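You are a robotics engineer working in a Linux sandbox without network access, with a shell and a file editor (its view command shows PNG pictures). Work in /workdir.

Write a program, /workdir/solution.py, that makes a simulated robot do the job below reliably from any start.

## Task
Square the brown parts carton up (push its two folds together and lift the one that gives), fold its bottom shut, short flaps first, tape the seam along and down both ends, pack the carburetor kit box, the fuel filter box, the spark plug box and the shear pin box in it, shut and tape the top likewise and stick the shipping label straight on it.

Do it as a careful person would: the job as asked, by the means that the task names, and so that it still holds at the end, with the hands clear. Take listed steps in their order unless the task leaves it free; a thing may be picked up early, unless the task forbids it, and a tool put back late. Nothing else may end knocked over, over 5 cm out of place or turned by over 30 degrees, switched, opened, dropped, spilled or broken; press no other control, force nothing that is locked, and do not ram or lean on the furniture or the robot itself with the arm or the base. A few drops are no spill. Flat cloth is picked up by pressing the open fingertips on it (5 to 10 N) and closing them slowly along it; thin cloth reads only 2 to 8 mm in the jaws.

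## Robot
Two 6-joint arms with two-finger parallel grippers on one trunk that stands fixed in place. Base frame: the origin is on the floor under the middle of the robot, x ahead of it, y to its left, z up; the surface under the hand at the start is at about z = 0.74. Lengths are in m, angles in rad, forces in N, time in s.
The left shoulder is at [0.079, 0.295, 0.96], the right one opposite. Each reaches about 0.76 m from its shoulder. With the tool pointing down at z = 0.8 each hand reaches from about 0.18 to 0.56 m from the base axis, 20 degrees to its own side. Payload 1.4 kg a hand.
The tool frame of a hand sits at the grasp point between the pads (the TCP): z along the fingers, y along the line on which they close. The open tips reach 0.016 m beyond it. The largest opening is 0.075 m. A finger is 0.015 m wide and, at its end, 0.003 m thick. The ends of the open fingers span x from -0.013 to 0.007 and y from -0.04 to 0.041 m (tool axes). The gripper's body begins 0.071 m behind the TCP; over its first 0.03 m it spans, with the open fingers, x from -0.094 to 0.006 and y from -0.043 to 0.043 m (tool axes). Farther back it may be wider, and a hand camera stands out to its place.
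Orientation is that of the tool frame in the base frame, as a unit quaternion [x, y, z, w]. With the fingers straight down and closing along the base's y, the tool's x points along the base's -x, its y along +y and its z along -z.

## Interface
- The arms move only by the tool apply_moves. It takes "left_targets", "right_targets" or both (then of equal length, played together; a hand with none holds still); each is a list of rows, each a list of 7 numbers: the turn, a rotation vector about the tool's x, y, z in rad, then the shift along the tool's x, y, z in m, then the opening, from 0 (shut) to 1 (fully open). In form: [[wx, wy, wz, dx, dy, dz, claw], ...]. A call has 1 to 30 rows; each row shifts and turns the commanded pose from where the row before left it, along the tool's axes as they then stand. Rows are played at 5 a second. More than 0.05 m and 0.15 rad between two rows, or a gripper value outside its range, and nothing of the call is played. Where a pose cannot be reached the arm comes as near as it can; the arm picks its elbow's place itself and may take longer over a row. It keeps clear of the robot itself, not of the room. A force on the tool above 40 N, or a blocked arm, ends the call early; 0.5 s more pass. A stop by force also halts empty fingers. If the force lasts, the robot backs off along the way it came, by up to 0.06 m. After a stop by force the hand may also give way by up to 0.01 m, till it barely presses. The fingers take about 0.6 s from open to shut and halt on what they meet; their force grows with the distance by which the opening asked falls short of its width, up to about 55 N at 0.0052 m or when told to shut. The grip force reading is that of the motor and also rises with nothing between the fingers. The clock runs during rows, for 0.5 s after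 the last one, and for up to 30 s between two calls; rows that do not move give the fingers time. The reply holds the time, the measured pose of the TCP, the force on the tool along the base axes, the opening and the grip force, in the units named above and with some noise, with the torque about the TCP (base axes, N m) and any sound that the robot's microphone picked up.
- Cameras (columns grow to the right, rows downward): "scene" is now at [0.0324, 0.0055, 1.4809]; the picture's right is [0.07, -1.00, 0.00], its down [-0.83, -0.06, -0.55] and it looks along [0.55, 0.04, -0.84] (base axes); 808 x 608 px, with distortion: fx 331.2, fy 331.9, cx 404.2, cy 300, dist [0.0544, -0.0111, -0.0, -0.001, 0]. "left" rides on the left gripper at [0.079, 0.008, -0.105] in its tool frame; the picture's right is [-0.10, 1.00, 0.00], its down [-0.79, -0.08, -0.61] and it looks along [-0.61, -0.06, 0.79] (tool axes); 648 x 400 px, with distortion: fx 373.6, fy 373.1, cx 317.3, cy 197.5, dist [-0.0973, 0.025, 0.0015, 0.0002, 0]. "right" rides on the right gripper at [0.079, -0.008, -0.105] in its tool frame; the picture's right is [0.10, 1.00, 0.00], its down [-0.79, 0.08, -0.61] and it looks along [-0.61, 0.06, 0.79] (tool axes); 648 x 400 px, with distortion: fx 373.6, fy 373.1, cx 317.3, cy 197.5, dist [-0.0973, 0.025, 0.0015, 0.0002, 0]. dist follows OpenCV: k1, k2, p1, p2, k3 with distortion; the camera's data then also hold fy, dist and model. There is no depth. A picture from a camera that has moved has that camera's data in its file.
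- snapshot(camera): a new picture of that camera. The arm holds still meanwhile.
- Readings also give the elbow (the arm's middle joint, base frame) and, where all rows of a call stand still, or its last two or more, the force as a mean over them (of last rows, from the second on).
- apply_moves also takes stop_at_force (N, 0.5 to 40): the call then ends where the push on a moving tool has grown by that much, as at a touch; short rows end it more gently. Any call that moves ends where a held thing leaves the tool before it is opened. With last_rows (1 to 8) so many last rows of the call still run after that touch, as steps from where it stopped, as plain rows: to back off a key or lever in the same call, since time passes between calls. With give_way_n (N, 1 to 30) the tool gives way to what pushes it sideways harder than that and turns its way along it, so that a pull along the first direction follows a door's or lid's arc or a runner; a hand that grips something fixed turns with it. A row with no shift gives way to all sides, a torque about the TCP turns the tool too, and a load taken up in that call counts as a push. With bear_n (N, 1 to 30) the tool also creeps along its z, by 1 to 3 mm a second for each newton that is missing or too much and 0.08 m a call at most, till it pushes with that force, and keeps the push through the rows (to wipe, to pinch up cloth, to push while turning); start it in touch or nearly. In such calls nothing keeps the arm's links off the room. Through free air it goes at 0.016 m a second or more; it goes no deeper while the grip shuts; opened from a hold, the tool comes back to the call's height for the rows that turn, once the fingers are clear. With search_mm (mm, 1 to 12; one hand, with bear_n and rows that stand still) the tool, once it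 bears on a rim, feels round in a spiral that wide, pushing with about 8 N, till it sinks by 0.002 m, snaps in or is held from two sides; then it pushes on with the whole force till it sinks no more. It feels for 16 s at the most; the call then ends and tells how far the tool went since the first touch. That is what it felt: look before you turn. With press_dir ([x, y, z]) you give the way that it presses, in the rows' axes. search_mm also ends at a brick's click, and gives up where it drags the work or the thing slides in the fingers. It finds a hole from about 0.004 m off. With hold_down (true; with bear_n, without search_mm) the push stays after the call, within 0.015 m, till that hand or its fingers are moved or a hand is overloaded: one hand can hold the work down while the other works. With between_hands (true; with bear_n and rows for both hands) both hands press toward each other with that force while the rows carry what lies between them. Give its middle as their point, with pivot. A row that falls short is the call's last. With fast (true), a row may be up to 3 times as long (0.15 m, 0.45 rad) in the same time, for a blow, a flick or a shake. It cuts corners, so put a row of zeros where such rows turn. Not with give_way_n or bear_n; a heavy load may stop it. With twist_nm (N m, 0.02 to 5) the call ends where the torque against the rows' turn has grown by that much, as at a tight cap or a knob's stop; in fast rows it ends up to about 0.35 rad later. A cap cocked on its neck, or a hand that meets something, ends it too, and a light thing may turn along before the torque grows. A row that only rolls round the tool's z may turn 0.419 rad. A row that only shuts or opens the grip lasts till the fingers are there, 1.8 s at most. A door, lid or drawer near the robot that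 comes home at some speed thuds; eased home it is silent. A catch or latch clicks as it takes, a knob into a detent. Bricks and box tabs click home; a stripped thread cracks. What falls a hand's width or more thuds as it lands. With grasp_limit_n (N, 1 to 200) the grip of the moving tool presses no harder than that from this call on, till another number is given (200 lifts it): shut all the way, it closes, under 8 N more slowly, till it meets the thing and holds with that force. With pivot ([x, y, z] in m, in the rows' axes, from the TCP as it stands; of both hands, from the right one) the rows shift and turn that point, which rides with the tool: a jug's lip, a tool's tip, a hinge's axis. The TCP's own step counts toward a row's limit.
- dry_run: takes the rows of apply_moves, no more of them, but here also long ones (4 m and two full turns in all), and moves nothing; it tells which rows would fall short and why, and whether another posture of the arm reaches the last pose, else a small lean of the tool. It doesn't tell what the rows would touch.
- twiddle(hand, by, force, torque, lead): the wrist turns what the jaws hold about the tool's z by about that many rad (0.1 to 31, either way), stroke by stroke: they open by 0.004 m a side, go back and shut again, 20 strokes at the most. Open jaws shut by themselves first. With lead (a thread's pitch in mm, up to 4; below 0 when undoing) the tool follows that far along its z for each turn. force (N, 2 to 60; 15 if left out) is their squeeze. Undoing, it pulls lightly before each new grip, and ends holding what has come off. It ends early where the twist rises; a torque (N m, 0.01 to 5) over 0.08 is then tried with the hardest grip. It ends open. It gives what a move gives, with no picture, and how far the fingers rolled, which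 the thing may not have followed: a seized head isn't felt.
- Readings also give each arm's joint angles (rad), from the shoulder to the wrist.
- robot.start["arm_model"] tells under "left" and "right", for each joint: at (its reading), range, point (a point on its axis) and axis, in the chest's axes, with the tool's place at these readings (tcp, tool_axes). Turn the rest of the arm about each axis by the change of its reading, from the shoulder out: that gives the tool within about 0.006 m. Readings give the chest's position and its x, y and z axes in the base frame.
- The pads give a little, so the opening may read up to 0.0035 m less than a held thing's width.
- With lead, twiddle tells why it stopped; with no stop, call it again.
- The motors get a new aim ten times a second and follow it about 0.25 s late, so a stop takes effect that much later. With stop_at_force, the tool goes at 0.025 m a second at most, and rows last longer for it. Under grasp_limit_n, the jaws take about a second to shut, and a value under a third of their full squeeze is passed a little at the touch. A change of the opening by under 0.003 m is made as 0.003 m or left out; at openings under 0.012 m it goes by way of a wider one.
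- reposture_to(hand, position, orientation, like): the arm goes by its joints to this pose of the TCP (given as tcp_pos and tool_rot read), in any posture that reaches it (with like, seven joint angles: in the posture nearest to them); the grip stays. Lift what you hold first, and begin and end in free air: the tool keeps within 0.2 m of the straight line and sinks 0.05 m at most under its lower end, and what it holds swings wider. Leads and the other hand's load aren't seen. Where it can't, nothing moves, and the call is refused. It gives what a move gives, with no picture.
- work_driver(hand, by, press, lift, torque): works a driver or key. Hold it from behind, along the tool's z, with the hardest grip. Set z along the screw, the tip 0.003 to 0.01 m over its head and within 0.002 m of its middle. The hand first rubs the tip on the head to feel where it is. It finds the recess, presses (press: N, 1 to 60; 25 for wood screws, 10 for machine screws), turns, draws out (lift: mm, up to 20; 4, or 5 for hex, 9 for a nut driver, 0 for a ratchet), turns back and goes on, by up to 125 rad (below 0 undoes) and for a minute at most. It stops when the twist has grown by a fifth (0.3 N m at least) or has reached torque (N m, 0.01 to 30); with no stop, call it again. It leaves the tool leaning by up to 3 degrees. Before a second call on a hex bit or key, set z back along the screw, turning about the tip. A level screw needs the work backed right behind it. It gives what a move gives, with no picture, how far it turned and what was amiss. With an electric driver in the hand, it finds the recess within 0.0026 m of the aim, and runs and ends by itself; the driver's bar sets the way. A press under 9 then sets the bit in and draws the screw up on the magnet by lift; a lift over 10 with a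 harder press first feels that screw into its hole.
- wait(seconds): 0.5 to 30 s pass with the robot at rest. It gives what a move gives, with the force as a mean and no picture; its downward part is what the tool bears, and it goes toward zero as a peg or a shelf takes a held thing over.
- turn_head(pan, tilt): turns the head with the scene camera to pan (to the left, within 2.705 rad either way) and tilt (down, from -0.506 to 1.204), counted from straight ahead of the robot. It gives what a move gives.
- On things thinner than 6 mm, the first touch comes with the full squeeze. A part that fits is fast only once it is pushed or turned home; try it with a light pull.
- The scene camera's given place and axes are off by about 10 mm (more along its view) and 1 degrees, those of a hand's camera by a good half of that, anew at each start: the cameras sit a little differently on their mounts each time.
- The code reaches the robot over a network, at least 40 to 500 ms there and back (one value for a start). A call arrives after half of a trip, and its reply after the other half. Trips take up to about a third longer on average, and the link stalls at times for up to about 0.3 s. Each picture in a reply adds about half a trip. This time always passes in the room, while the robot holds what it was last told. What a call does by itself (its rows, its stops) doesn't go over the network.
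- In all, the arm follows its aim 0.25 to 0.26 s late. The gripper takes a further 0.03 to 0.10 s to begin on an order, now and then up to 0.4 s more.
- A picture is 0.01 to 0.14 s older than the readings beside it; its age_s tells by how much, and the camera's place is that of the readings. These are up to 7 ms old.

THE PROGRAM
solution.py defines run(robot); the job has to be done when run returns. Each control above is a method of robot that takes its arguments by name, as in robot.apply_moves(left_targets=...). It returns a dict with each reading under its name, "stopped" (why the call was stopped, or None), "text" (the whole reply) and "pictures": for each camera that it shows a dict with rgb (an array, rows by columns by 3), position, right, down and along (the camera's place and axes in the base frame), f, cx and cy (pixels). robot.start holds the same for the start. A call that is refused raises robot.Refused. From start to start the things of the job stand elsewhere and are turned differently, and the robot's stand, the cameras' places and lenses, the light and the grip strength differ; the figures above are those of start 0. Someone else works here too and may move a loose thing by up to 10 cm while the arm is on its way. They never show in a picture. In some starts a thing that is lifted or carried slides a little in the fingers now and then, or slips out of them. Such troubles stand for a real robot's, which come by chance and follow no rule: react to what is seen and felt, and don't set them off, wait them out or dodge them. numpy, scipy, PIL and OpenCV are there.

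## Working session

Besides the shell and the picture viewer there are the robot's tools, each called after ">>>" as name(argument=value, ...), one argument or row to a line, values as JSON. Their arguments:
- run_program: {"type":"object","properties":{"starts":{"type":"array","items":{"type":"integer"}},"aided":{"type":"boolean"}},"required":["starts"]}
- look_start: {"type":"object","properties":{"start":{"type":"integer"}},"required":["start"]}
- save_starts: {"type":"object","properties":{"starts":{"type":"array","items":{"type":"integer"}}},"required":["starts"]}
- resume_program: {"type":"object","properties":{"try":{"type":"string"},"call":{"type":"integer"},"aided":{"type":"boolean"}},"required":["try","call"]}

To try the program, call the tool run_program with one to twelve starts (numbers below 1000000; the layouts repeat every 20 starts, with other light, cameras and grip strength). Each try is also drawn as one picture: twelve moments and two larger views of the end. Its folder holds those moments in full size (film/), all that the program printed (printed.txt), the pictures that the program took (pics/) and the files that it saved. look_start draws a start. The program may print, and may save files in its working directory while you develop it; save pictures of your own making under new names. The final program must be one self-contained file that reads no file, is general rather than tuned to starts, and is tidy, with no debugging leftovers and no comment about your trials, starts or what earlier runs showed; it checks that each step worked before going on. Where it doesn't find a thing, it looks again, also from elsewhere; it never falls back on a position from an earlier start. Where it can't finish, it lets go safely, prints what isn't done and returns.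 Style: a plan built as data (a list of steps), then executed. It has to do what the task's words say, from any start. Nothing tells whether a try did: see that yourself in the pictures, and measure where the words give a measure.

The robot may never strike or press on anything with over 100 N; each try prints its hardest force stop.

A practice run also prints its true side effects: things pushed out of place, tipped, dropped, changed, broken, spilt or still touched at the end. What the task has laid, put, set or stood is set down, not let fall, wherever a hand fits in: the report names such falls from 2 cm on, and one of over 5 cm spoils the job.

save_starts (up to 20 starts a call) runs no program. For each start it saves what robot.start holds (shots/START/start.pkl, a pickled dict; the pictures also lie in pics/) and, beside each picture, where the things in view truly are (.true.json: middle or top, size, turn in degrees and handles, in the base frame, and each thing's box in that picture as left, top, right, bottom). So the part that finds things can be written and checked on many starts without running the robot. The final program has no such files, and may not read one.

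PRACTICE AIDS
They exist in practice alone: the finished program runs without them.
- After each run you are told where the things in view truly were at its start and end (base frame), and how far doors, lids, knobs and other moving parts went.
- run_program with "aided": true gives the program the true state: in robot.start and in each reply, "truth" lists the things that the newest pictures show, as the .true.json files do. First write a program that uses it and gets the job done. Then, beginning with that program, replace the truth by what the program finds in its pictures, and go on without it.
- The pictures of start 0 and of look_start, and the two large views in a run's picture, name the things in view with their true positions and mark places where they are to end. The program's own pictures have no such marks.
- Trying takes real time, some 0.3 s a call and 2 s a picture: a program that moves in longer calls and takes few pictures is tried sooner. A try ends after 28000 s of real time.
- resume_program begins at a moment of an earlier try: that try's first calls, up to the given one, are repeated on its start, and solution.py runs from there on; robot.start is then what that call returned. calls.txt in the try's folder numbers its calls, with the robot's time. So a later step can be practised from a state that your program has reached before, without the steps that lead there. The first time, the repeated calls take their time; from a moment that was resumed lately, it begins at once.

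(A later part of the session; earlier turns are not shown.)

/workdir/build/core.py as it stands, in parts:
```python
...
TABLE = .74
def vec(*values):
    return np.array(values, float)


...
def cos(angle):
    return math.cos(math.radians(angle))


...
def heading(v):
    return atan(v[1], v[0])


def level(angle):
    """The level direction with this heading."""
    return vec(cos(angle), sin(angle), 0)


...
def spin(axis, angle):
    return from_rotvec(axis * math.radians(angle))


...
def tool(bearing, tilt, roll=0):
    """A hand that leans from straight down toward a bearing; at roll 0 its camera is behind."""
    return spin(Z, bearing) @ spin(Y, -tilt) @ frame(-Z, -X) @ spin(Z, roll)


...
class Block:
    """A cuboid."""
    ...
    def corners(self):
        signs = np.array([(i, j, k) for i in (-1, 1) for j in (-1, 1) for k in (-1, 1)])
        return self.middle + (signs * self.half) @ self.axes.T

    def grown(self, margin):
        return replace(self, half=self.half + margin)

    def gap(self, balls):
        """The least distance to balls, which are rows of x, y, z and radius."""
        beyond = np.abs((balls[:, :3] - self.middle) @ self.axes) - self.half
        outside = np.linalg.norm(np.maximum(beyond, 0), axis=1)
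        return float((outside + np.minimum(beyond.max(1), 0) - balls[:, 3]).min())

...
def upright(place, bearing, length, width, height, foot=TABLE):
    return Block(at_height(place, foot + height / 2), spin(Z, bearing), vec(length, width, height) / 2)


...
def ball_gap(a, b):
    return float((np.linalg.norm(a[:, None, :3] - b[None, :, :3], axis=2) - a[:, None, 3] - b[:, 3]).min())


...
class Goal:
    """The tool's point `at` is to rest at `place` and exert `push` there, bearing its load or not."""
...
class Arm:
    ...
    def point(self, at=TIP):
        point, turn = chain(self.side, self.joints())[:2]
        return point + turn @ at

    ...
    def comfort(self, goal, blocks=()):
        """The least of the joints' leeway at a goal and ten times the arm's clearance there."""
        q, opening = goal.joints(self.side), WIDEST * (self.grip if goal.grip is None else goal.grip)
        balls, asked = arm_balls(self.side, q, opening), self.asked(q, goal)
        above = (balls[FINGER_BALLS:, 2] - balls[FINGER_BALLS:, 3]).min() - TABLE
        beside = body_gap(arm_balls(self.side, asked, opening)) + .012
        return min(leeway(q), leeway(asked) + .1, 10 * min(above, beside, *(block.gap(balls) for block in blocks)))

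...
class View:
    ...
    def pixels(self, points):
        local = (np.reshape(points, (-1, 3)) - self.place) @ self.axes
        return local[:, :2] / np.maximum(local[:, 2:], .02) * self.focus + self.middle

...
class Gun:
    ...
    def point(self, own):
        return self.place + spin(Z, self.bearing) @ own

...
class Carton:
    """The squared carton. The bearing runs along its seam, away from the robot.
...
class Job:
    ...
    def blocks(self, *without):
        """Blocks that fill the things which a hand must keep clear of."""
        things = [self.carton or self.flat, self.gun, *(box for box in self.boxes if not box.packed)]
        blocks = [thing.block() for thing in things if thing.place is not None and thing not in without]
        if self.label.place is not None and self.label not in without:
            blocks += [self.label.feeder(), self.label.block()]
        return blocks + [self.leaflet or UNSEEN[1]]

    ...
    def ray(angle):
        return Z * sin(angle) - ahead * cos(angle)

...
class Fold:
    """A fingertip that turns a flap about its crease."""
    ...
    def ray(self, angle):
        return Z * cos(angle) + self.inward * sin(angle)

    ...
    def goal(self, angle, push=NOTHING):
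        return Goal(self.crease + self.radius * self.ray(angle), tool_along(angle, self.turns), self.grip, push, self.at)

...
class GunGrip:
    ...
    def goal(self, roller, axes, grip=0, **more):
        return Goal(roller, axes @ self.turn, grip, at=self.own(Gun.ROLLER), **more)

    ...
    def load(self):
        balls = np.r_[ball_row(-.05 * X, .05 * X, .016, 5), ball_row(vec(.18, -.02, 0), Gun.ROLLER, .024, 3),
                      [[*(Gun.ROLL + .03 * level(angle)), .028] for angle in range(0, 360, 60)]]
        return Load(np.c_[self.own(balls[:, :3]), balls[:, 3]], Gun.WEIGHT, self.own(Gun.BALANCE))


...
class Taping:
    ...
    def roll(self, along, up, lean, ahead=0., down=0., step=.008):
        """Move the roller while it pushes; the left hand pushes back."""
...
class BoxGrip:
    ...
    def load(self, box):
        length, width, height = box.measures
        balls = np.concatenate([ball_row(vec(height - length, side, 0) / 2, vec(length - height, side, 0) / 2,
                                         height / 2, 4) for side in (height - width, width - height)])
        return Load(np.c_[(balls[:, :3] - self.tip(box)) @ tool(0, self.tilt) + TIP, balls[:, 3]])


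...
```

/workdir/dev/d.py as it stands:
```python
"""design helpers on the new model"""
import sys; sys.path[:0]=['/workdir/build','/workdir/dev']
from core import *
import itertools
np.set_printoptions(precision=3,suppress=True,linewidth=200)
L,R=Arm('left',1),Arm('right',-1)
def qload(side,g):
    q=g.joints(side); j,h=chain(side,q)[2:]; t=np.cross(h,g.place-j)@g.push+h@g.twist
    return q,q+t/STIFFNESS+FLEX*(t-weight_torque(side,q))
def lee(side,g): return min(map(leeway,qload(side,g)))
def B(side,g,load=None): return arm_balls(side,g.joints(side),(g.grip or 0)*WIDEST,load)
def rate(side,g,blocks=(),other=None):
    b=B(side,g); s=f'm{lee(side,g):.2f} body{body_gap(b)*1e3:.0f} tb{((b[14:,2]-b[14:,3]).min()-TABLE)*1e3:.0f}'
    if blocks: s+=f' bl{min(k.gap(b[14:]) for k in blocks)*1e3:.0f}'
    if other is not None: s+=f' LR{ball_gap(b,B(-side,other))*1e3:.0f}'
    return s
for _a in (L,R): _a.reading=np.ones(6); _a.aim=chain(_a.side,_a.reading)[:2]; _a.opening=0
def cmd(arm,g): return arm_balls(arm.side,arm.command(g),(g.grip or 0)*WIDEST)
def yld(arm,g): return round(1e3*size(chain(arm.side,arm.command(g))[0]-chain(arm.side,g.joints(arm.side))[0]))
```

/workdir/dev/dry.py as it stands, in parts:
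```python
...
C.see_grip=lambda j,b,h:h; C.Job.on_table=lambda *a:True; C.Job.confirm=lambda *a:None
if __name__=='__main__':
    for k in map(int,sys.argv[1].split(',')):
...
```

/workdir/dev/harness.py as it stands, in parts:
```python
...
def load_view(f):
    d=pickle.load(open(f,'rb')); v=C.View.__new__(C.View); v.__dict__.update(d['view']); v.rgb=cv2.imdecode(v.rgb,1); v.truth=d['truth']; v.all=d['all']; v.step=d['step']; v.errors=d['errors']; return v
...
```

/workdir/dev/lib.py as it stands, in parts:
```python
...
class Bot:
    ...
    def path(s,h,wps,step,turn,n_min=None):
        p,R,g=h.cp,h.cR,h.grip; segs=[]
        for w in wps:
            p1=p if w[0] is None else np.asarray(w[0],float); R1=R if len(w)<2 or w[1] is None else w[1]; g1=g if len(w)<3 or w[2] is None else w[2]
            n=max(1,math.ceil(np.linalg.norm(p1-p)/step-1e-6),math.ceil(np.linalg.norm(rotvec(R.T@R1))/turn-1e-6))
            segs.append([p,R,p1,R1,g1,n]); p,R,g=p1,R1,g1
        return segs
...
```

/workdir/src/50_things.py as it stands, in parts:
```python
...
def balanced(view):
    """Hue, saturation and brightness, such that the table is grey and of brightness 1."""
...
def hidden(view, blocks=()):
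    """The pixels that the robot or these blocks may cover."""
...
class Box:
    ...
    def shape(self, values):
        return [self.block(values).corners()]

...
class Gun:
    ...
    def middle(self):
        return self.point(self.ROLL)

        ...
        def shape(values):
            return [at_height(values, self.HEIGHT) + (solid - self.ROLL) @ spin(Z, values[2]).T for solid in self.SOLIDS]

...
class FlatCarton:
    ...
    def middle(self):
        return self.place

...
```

```bash
cd /workdir && cat > /tmp/ws3.py <<'E'
from d import *
class B_: left,right=L,R
b=-33
def flapblocks(c):
    return Block(c.point(0,.077,.0375),spin(Z,c.bearing),vec(.105,.002,.0375))
for la,lc,lb,lt,lr in ((-.078,.028,0,20,0),(-.075,.036,0,20,0),(-.075,.036,-20,20,20),(-.075,.04,0,10,0),(-.075,.04,0,28,0),(-.075,.04,-30,20,-30),(-.075,.04,-30,20,30)):
 for ra,db,t90 in ((-.065,110,25),(-.075,110,25),(-.075,90,25),(-.075,110,40)):
    c=Carton(vec(.41,-.04,TABLE),b,np.zeros(4),2)
    r=Fold(R,c.point(ra,-.079,-.004),c.across,{a:(b+db,t,db) for a,t in ((0,55),(45,46),(90,t90))},0,.055,5)
    hold=Goal(c.point(la,lc,-.006),tool(b+lb,lt,lr),0,-7*Z)
    out=[]
    for a in (0,45,60,75,90):
        gr=r.goal(a,5*r.ray(a+90)); gl=replace(hold,push=hold.push-5*cos(a)*c.across)
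        out.append(round(1e3*min(ball_gap(cmd(L,gl),cmd(R,gr))+.003,ball_gap(B(1,gl),B(-1,gr)))))
    print((la,lc,lb,lt,lr),(ra,db,t90),out,'flap',round(1e3*flapblocks(c).gap(B(1,hold))),'comf',round(100*L.comfort(hold)),round(100*min(R.comfort(r.goal(a,5*r.ray(a+90))) for a in (0,45,90))))
E
dev/py /tmp/ws3.py
```

```text
(-0.078, 0.028, 0, 20, 0) (-0.065, 110, 25) [36, 27, 29, 17, 7] flap 8 comf 95 58
(-0.078, 0.028, 0, 20, 0) (-0.075, 110, 25) [37, 24, 28, 16, 6] flap 8 comf 95 55
(-0.078, 0.028, 0, 20, 0) (-0.075, 90, 25) [33, 25, 30, 21, 9] flap 8 comf 95 34
(-0.078, 0.028, 0, 20, 0) (-0.075, 110, 40) [37, 24, 30, 32, 32] flap 8 comf 95 55
(-0.075, 0.036, 0, 20, 0) (-0.065, 110, 25) [43, 33, 36, 25, 14] flap 2 comf 95 58
(-0.075, 0.036, 0, 20, 0) (-0.075, 110, 25) [44, 31, 35, 24, 13] flap 2 comf 95 55
(-0.075, 0.036, 0, 20, 0) (-0.075, 90, 25) [41, 33, 37, 29, 18] flap 2 comf 95 34
(-0.075, 0.036, 0, 20, 0) (-0.075, 110, 40) [44, 31, 36, 40, 39] flap 2 comf 95 55
(-0.075, 0.036, -20, 20, 20) (-0.065, 110, 25) [18, 9, 11, 7, -3] flap 6 comf 96 58
(-0.075, 0.036, -20, 20, 20) (-0.075, 110, 25) [16, 4, 8, 5, -7] flap 6 comf 96 55
(-0.075, 0.036, -20, 20, 20) (-0.075, 90, 25) [15, 4, 11, 1, -11] flap 6 comf 96 34
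(-0.075, 0.036, -20, 20, 20) (-0.075, 110, 40) [16, 4, 13, 18, 16] flap 6 comf 96 55
(-0.075, 0.04, 0, 10, 0) (-0.065, 110, 25) [48, 33, 36, 27, 16] flap 2 comf 67 58
(-0.075, 0.04, 0, 10, 0) (-0.075, 110, 25) [44, 34, 36, 29, 19] flap 2 comf 67 55
(-0.075, 0.04, 0, 10, 0) (-0.075, 90, 25) [41, 35, 41, 33, 20] flap 2 comf 67 34
(-0.075, 0.04, 0, 10, 0) (-0.075, 110, 40) [44, 34, 38, 43, 41] flap 2 comf 67 55
(-0.075, 0.04, 0, 28, 0) (-0.065, 110, 25) [50, 40, 44, 34, 23] flap -3 comf 85 58
(-0.075, 0.04, 0, 28, 0) (-0.075, 110, 25) [48, 39, 43, 30, 20] flap -3 comf 85 55
(-0.075, 0.04, 0, 28, 0) (-0.075, 90, 25) [44, 39, 45, 32, 20] flap -3 comf 85 34
(-0.075, 0.04, 0, 28, 0) (-0.075, 110, 40) [48, 39, 45, 44, 45] flap -3 comf 85 55
(-0.075, 0.04, -30, 20, -30) (-0.065, 110, 25) [68, 49, 50, 47, 36] flap -8 comf 91 58
(-0.075, 0.04, -30, 20, -30) (-0.075, 110, 25) [68, 48, 48, 47, 36] flap -8 comf 91 55
(-0.075, 0.04, -30, 20, -30) (-0.075, 90, 25) [66, 51, 51, 48, 41] flap -8 comf 91 34
(-0.075, 0.04, -30, 20, -30) (-0.075, 110, 40) [68, 48, 50, 49, 49] flap -8 comf 91 55
(-0.075, 0.04, -30, 20, 30) (-0.065, 110, 25) [25, 14, 16, 10, 2] flap 7 comf 95 58
(-0.075, 0.04, -30, 20, 30) (-0.075, 110, 25) [18, 10, 12, 5, -1] flap 7 comf 95 55
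(-0.075, 0.04, -30, 20, 30) (-0.075, 90, 25) [17, 8, 10, 3, -5] flap 7 comf 95 34
(-0.075, 0.04, -30, 20, 30) (-0.075, 110, 40) [18, 10, 16, 16, 19] flap 7 comf 95 55
```

```bash
cd /workdir && cat dev/zoom.py | head -30; sed -n '/^class Calibration/,$p' src/30_camera.py
```

```text
"""zoom.py cols px radius x,y,z|label files... : crops round a world point -> pics/a.png"""
import sys,os,harness as H, views as V, cv2, numpy as np
cols,px,rad,where=int(sys.argv[1]),int(sys.argv[2]),float(sys.argv[3]),sys.argv[4]; ims=[]
for f in sys.argv[5:]:
    w=H.load_view(f); P=np.array(w.all['shipping label']['centre']) if where=='label' else np.array(where.split(','),float)
    p=w.pixels(P)[0]; d=(P-w.place)@w.axes[:,2]; k=px/2/(rad/d*w.focus[0])
    M=np.array([[k,0,px/2-p[0]*k],[0,k,px*.375-p[1]*k]]); ims.append(V.tag(cv2.warpAffine(w.rgb,M,(px,px*3//4),flags=cv2.INTER_CUBIC),f.split('/')[-2][:3]+' '+os.path.basename(f)[1:-4]))
V.sheet(ims,cols)
class Calibration:
    """Bundle adjustment of the cameras' mounts and of the joints' offsets and flex."""
    PART = {0: slice(0, 6), 1: slice(6, 24), -1: slice(24, 42)}
    HAND = np.r_[.004, .004, .006, [.007] * 3, .015, .01, .01, .025, .035, .04, FLEX * .2]
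    SPREAD = np.r_[.007, .007, .012, [.013] * 3, HAND, HAND]
    USUAL = np.r_[np.zeros(18), FLEX, np.zeros(12), FLEX]
    JITTER = {0: [.0002] * 3 + [.001] * 3, 1: [.0005] * 3 + [.002] * 3, -1: [.0005] * 3 + [.002] * 3}

    def __init__(self, views):
        self.views = views
        self.mark, self.view, self.slopes = sightings(views)
        self.spread = np.concatenate([self.SPREAD] + [self.JITTER[view.side] for view in views])
        self.usual = np.r_[self.USUAL, np.zeros(6 * len(views))]
        self.errors = self.usual.copy()
        self.heights = np.full(self.mark.max() + 1, np.nan)
        places, axes, _ = self.cameras()
        rays = np.einsum('kij,kj->ki', axes[self.view], np.c_[self.slopes, np.ones(len(self.slopes))])
        across = np.eye(3) - rays[:, :, None] * rays[:, None, :] / (rays ** 2).sum(1)[:, None, None]
        pull = self.per_mark(np.einsum('kij,kj->ki', across, places[self.view])) + 1e-4 * vec(.7, 0, .8)
        self.points = np.linalg.solve(self.per_mark(across) + 1e-4 * np.eye(3), pull[..., None])[..., 0]
        self.adjust(40, 20, 10, 5, 3, 2, 1.5, 1, 1, 1)

    def per_mark(self, values):
        sums = np.zeros((len(self.heights), *values.shape[1:]))
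        np.add.at(sums, self.mark, values)
        return sums

    def cameras(self):
        """All camera poses, and how they change with the errors."""
        places, axes, change = [], [], np.zeros((len(self.views), 6, len(self.errors)))
        for k, view in enumerate(self.views):
            part, own = self.PART[view.side], slice(42 + 6 * k, 48 + 6 * k)
            place, turn = view.pose(self.errors[part])
            for j, nudge in enumerate(np.eye(part.stop - part.start) * 1e-5, part.start):
                nudged = view.pose(self.errors[part] + nudge)
                twist = nudged[1] @ turn.T
                change[k, :, j] = np.r_[nudged[0] - place, twist[2, 1], twist[0, 2], twist[1, 0]] / 1e-5
            change[k, :, own] = np.eye(6)
            places.append(place + self.errors[own][:3])
            axes.append(from_rotvec(self.errors[own][3:]) @ turn)
        return np.array(places), np.array(axes), change.reshape(-1, len(self.errors))

    def adjust(self, *tolerances):
        """One robust Gauss-Newton step for each tolerance, in pixels."""
        count = len(self.views)
        for tolerance in tolerances:
            places, axes, change = self.cameras()
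            axes = axes[self.view]
            for settle in (True, True, False):
                rays = self.points[self.mark] - places[self.view]
                local = np.einsum('kj,kji->ki', rays, axes)
                depth = np.maximum(local[:, 2:], .05)
                miss = 370 * (self.slopes - local[:, :2] / depth)
                self.miss = np.linalg.norm(miss, axis=1)
                trust = (depth[:, 0] > .17) / (tolerance + self.miss ** 2 / tolerance) ** 2
                by_point = (axes.transpose(0, 2, 1)[:, :2] - (local[:, :2] / depth)[:, :, None]
                            * axes[:, None, :, 2]) * 370 / depth[:, :, None]
                firm = self.per_mark(np.einsum('k,kai,kaj->kij', trust, by_point, by_point)) + 100 * np.eye(3)
                pull = self.per_mark(np.einsum('k,kai,ka->ki', trust, by_point, miss))
                rise = self.heights - self.points[:, 2]
                hold = np.nan_to_num(1 / (.003 + rise ** 2 / .003) ** 2)
                firm[:, 2, 2] += hold
                pull[:, 2] += hold * np.nan_to_num(rise)
                give = np.linalg.inv(firm)
                if settle:
                    self.points += np.einsum('nij,nj->ni', give, pull)
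            by_camera = np.concatenate([-by_point, np.cross(by_point, rays[:, None, :])], 2)
            own, force = np.zeros((count, 6, 6)), np.zeros((count, 6))
            np.add.at(own, self.view, np.einsum('k,kai,kaj->kij', trust, by_camera, by_camera))
            np.add.at(force, self.view, np.einsum('k,kai,ka->ki', trust, by_camera, miss))
            link = np.zeros((count, 6, len(self.points), 3))
            link[self.view, :, self.mark] = np.einsum('k,kai,kaj->kij', trust, by_camera, by_point)
            passed = np.einsum('vinj,njk->vink', link, give, optimize=True).reshape(6 * count, -1)
            link = link.reshape(6 * count, -1)
            self.normal = change.T @ (block_diag(*own) - passed @ link.T) @ change + np.diag(self.spread ** -2)
            step = np.linalg.solve(self.normal, change.T @ (force.ravel() - passed @ pull.ravel())
                                   - (self.errors - self.usual) / self.spread ** 2)
            self.errors += step
            self.points += np.einsum('nij,nj->ni', give, pull - (link.T @ (change @ step)).reshape(-1, 3))

    def sure_marks(self):
        """Which marks were seen well from both a hand and elsewhere."""
        from_hand = np.array([view.side != 0 for view in self.views])[self.view]
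        return self.per_mark((self.miss < 1) * from_hand * 1.) >= 3

    def level_with(self, blocks):
        """Adjust again, with the marks on top of these blocks held at their known height."""
        for block in blocks:
            local = (self.points - block.middle) @ block.axes
            above = (np.abs(local[:, :2]) < block.half[:2] - .004).all(1)
            self.heights[above & (np.abs(local[:, 2] - block.half[2]) < .02)] = block.middle[2] + block.half[2]
        self.adjust(1, 1, 1, 1)

    def result(self):
        return {side: self.errors[part].copy() for side, part in self.PART.items()}
```

```bash
cd /workdir && dev/py <<'E'
from d import *
import harness,pickle,glob,cv2
ims=[]
for f in ('runs/085_start7/v138_scene.pkl','runs/085_start7/v148_scene.pkl'):
    v=harness.load_view(f); im=v.rgb.copy()
    c=v.pixels(np.array([[.32,-.15,.75]]))[0].astype(int); S=6; x0,y0=c[0]-65,c[1]-60
    im=cv2.resize(im[y0:y0+110,x0:x0+130],None,fx=S,fy=S,interpolation=cv2.INTER_CUBIC)
    b=v.robot[len(v.robot)//2:][:14]
    for p in v.pixels(b[:2,:3]): cv2.circle(im,tuple(((p-(x0,y0)+.5)*S).astype(int).tolist()),5,(0,255,0),1)
    ims.append(im)
    print({k:np.round(np.array(e)*1e3).astype(int).tolist() for k,e in v.errors.items() if k==-1})
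cv2.imwrite('pics/a.png',np.hstack(ims)[...,::-1])
E
```

```text
{-1: [-4, -6, -8, 11, 10, -15, 4, 7, -10, 30, -12, -13, 1, 1, 0, 13, 10, 18]}
{-1: [-4, -6, -8, 11, 10, -15, 4, 7, -10, 30, -12, -13, 1, 1, 0, 13, 10, 18]}
```

View /workdir/pics/a.png

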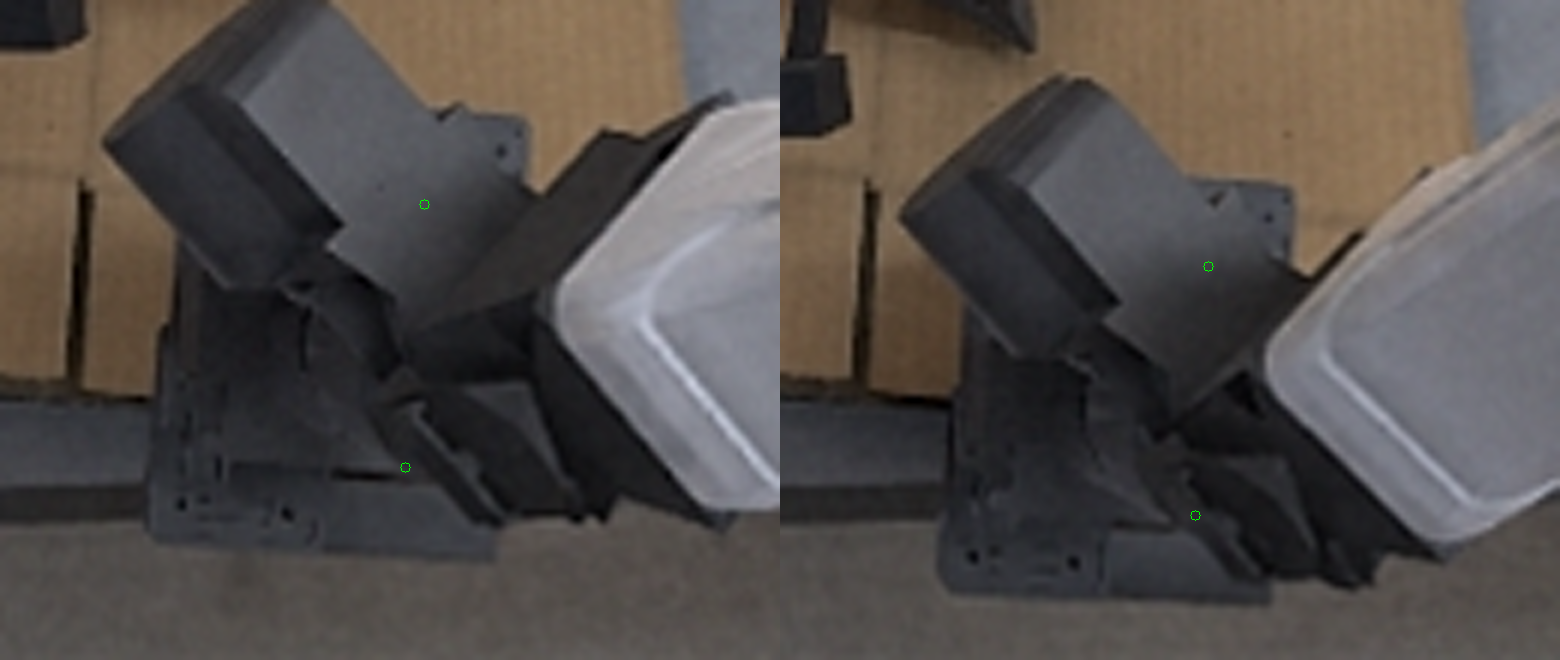

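```bash
cd /workdir && sed -n '1,/^def sightings/p' src/30_camera.py | head -70; ls shots/0; for s in $(seq 0 19); do echo -n "$s:$(ls -d runs/0[78]*_start$s 2>/dev/null | while read d; do [ -f $d/ck01_*.pkl ] 2>/dev/null && echo $d || (ls $d/ck01_* >/dev/null 2>&1 && echo $d); done | tail -1 | cut -c6-8) "; done
```

```text
# ---------------------------------------------------------------------------------------------
# Cameras, and their calibration together with the arms
# ---------------------------------------------------------------------------------------------

class View:
    """An undistorted picture, with the camera's pose as it was read and as it truly was."""

    def __init__(self, picture, arm=None):
        self.focus, self.middle = vec(picture['f'], picture['fy']), vec(picture['cx'], picture['cy'])
        lens = np.r_[np.c_[np.diag(self.focus), self.middle], [Z]]
        straight = cv2.initUndistortRectifyMap(lens, np.array(picture['dist'], float), None, lens,
                                               picture['rgb'].shape[1::-1], cv2.CV_32FC1)
        self.rgb = cv2.remap(picture['rgb'], *straight, cv2.INTER_CUBIC)
        self.robot = np.zeros((0, 4))
        self.told = np.array(picture['position']), np.c_[picture['right'], picture['down'], picture['along']]
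        self.place, self.axes = self.told
        self.side = arm.side if arm else 0
        if arm:
            self.reading = arm.reading
            self.strain = weight_torque(arm.side, arm.reading) - arm.torque()
            self.hand = chain(arm.side, arm.reading)[:2]

    def pose(self, errors):
        """The true pose, given the mount's shift and turn and the joints' offsets and flex."""
        place, axes = self.told
        if self.side:
            point, turn = chain(self.side, self.reading + errors[6:12] + errors[12:18] * self.strain)[:2]
            change = turn @ self.hand[1].T
            place, axes = point + change @ (place - self.hand[0]), change @ axes
        return place + axes @ errors[:3], axes @ from_rotvec(errors[3:6])

    def pixels(self, points):
        local = (np.reshape(points, (-1, 3)) - self.place) @ self.axes
        return local[:, :2] / np.maximum(local[:, 2:], .02) * self.focus + self.middle

    def slopes(self, pixels):
        return (np.reshape(pixels, (-1, 2)) - self.middle) / self.focus

    def on_level(self, pixels, z):
        """Where the rays of these pixels meet the level plane at height z."""
        slopes = self.slopes(pixels)
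        rays = np.c_[slopes, np.ones(len(slopes))] @ self.axes.T
        return self.place + rays * (z - self.place[2]) / np.minimum(rays[:, 2:], -.01)


def features(view):
    grey = cv2.cvtColor(view.rgb, cv2.COLOR_RGB2GRAY)
    keys, looks = cv2.SIFT_create(1500, contrastThreshold=.02).detectAndCompute(grey, None)
    if len(keys) < 10:
        return np.zeros((0, 2)), np.zeros((0, 128), np.float32)
    return view.slopes(np.array([key.pt for key in keys]) - .25), np.sqrt(looks / looks.sum(1, keepdims=True))


def matches(first, second):
    """Index pairs of the features that two pictures share."""
    (slopes_a, looks_a), (slopes_b, looks_b) = first, second
    if min(len(looks_a), len(looks_b)) < 10:
        return []
    unlike = 1 - looks_a @ looks_b.T
    rows, best = np.arange(len(unlike)), unlike.argmin(1)
    two = np.partition(unlike, 1, axis=1)
    moved = np.linalg.norm(slopes_a - slopes_b[best], axis=1) > .007
    rows = rows[(unlike.argmin(0)[best] == rows) & (two[:, 0] < .6 * two[:, 1]) & moved]
    if len(rows) < 10:
        return []
    _, fits = cv2.findEssentialMat(slopes_a[rows], slopes_b[best[rows]], np.eye(3), cv2.RANSAC, .999, .003)
    if fits is None or fits.sum() < 10:
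        return []
    rows = rows[fits.ravel() > 0]
    return list(zip(rows, best[rows]))
pics
start.pkl
0:082 1:082 2:079 3:085 4:081 5:079 6:085 7:085 8:081 9:082 10:082 11:081 12:082 13:081 14:082 15:081 16:085 17:081 18:081 19:081 
```

```bash
cd /workdir && cat > dev/tops.py <<'E'
"""first views (after the survey) of all layouts, seen from above"""
from d import *
import harness,glob,cv2,pickle,os
def first_views(s,run=None):
    for d in sorted(glob.glob(f'/workdir/runs/{run or "0[789]?"}_start{s}'),reverse=True):
        ck=sorted(glob.glob(d+'/ck01_*'),key=lambda f:int(f.rsplit('_')[-1][:-4]))
        if ck and glob.glob(d+'/ck00_0*'):
            n=int(ck[0].rsplit('_')[-1][:-4])
            fs=[f for f in sorted(glob.glob(d+'/v*.pkl')) if int(os.path.basename(f)[1:4])<=n]
            return fs,ck[0]
def top(v,res=.005):
    xs,ys=np.arange(1.1,-.2,-res),np.arange(.8,-.9,-res)
    P=np.stack(np.broadcast_arrays(xs[:,None],ys[None,:],TABLE),-1)
    uv=v.pixels(P).reshape(len(xs),len(ys),2).astype(np.float32)
    return cv2.remap(v.rgb,uv[...,0],uv[...,1],cv2.INTER_LINEAR)
if __name__=='__main__':
    ims=[]
    for s in range(20):
        fs,_=first_views(s); v=harness.load_view([f for f in fs if 'scene' in f][-1]); im=top(v).copy()
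        for x in (.2,.4): cv2.line(im,(0,round((1.1-x)/.005)),(12,round((1.1-x)/.005)),(255,0,0),1)
        cv2.putText(im,str(s),(5,18),0,.6,(255,255,0),2); ims.append(im)
    cv2.imwrite('/workdir/pics/a.png',np.vstack([np.hstack(ims[i:i+5]) for i in range(0,20,5)])[...,::-1])
E
dev/py dev/tops.py
```

```text
(no output)
```

View /workdir/pics/a.png

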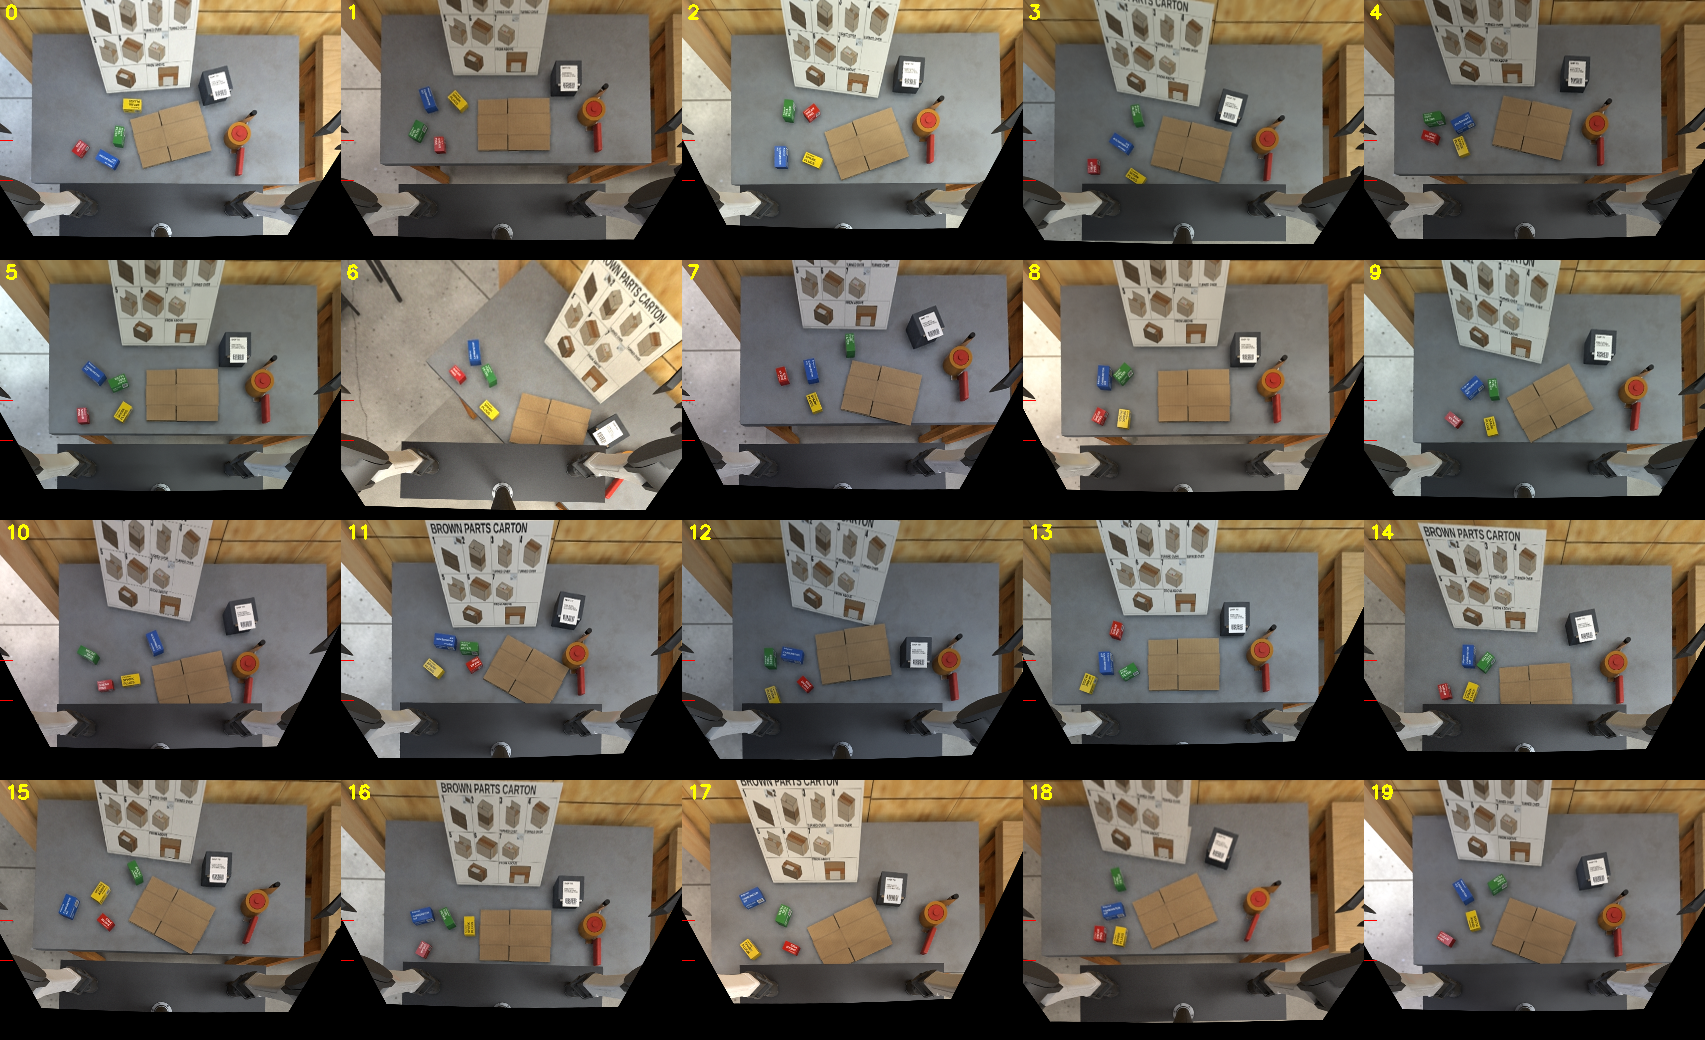

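```bash
cd /workdir && sed -n '/^def find_leaflet/,$p' src/50_things.py && cat > /tmp/tb.py <<'E'
from tops import *
import time
def find_table(view, blocks):
    """Lay the outline of the table over the edges of grey that the head sees."""
    step, depth, width = .005, 150, 270
    _, saturation, brightness = cv2.split(balanced(view))
    grey = np.minimum((.25 - saturation) / .1, (.55 - np.abs(np.log(brightness))) / .2).clip(0, 1)
    layers = np.dstack([np.log(view.rgb + 10.), grey]).astype(np.float32)
    layers[hidden(view, blocks) | binary_dilation(view.rgb.max(2) == 0, iterations=3)] = np.nan
    cells = np.arange(-200, 200) * step

    def best(bearing):
        spots = vec(.55, -.05, TABLE) + cells[:, None, None] * level(bearing) + cells[:, None] * level(bearing + 90)
        pixels = view.pixels(spots).reshape(*spots.shape[:2], 2).astype(np.float32)
        above = cv2.remap(layers, pixels, None, cv2.INTER_LINEAR, borderValue=[np.nan] * 4)
        score = .6 * cv2.blur(np.nan_to_num(above[..., 3] - .5), (width, depth))
        for axis, half, side in ((0, depth // 2, (width, 1)), (1, width // 2, (1, depth))):
            contrast = np.minimum(np.linalg.norm(np.gradient(above[..., :3], axis=axis), axis=2) / .1, 1)
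            for way in (-1, 1):
                edge = np.nan_to_num(contrast * np.roll(above[..., 3], 2 * way, axis))
                score += np.roll(cv2.blur(edge, side), -way * half, axis)
        peak = np.unravel_index(score.argmax(), score.shape)
        return score[peak], upright(spots[peak], bearing, depth * step, width * step, 0)

    return max(map(best, np.arange(-60, 61, 1.)), key=lambda pair: pair[0])
ims=[]
for s in range(20):
    fs,ck=first_views(s); v=harness.load_view([f for f in fs if 'scene' in f][-1]); job=pickle.load(open(ck,'rb'))[0]
    t=time.time(); q,b=find_table(v,[x.grown(.01) for x in job.blocks()[:-1]])
    print(s,f'{q:.2f}',b.middle[:2]-b.axes[:2,0]*.375,round(heading(b.axes[:,0])),end=' | ')
    im=top(v).copy(); c=b.corners()[[0,2,6,4]]
    cv2.polylines(im,[np.c_[(.8-c[:,1])/.005,(1.1-c[:,0])/.005].round().astype(np.int32)],True,(255,0,255),1); cv2.putText(im,str(s),(5,18),0,.6,(255,255,0),2); ims.append(im)
print(time.time()-t)
cv2.imwrite('/workdir/pics/a.png',np.vstack([np.hstack(ims[i:i+5]) for i in range(0,20,5)])[...,::-1])
E
dev/py /tmp/tb.py
```

```text
def find_leaflet(marks):
    """The leaning board with the instructions, as the plane that holds the most marks."""
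    marks = marks[(marks[:, 2] > TABLE + .02) & (marks[:, 2] < TABLE + .3) & (marks[:, 0] < .9)]
    best = []
    for bearing in range(-70, 71):
        axes = spin(Z, bearing) @ spin(Y, 27)
        depths = marks @ axes[:, 0]
        for depth in np.arange(.1, .5, .004) - TABLE * sin(27) + .25:
            on = np.abs(depths - depth) < .005
            if on.sum() > len(best):
                best, found = marks[on], (axes, depth)
    if len(best) < 20:
        return None
    axes, depth = found
    across = np.percentile(best @ axes[:, 1], (3, 97)).mean()
    middle = axes @ vec(depth, across, (TABLE + .133 - depth * axes[2, 0]) / axes[2, 2])
    return Block(middle, axes, vec(.004, .23, .155))


def boxes():
    return [Box('carburetor kit box', (.100, .054, .034), (200, 245, .3)),
            Box('fuel filter box', (.085, .042, .042), (90, 150, .24)),
            Box('spark plug box', (.088, .050, .026), (41, 66, .4)),
            Box('shear pin box', (.070, .045, .030), RED)]


0 2.21 [ 0.18  -0.025] 0 | 1 3.64 [ 0.28 -0.07] 0 | 2 2.59 [ 0.19  -0.115] 0 | 3 2.33 [ 0.13  -0.025] 0 | 4 3.11 [ 0.23 -0.02] 0 | 5 3.54 [ 0.23  -0.115] 0 | 6 2.22 [ 0.114 -0.088] -46 | 7 2.78 [ 0.275 -0.16 ] 0 | 8 3.57 [ 0.225 -0.066] 1 | 9 2.87 [ 0.19  -0.115] 0 | 10 2.00 [ 0.127 -0.172] 1 | 11 1.60 [ 0.134 -0.118] -1 | 12 1.81 [ 0.135 -0.125] 0 | 13 2.36 [ 0.195 -0.005] 0 | 14 1.81 [ 0.125 -0.07 ] 0 | 15 3.33 [ 0.24  -0.034] -2 | 16 1.99 [ 0.134 -0.078] -1 | 17 2.31 [ 0.14  -0.015] 0 | 18 3.41 [0.228 0.034] 1 | 19 2.09 [ 0.18  -0.115] 0 | 2.5133841037750244
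```

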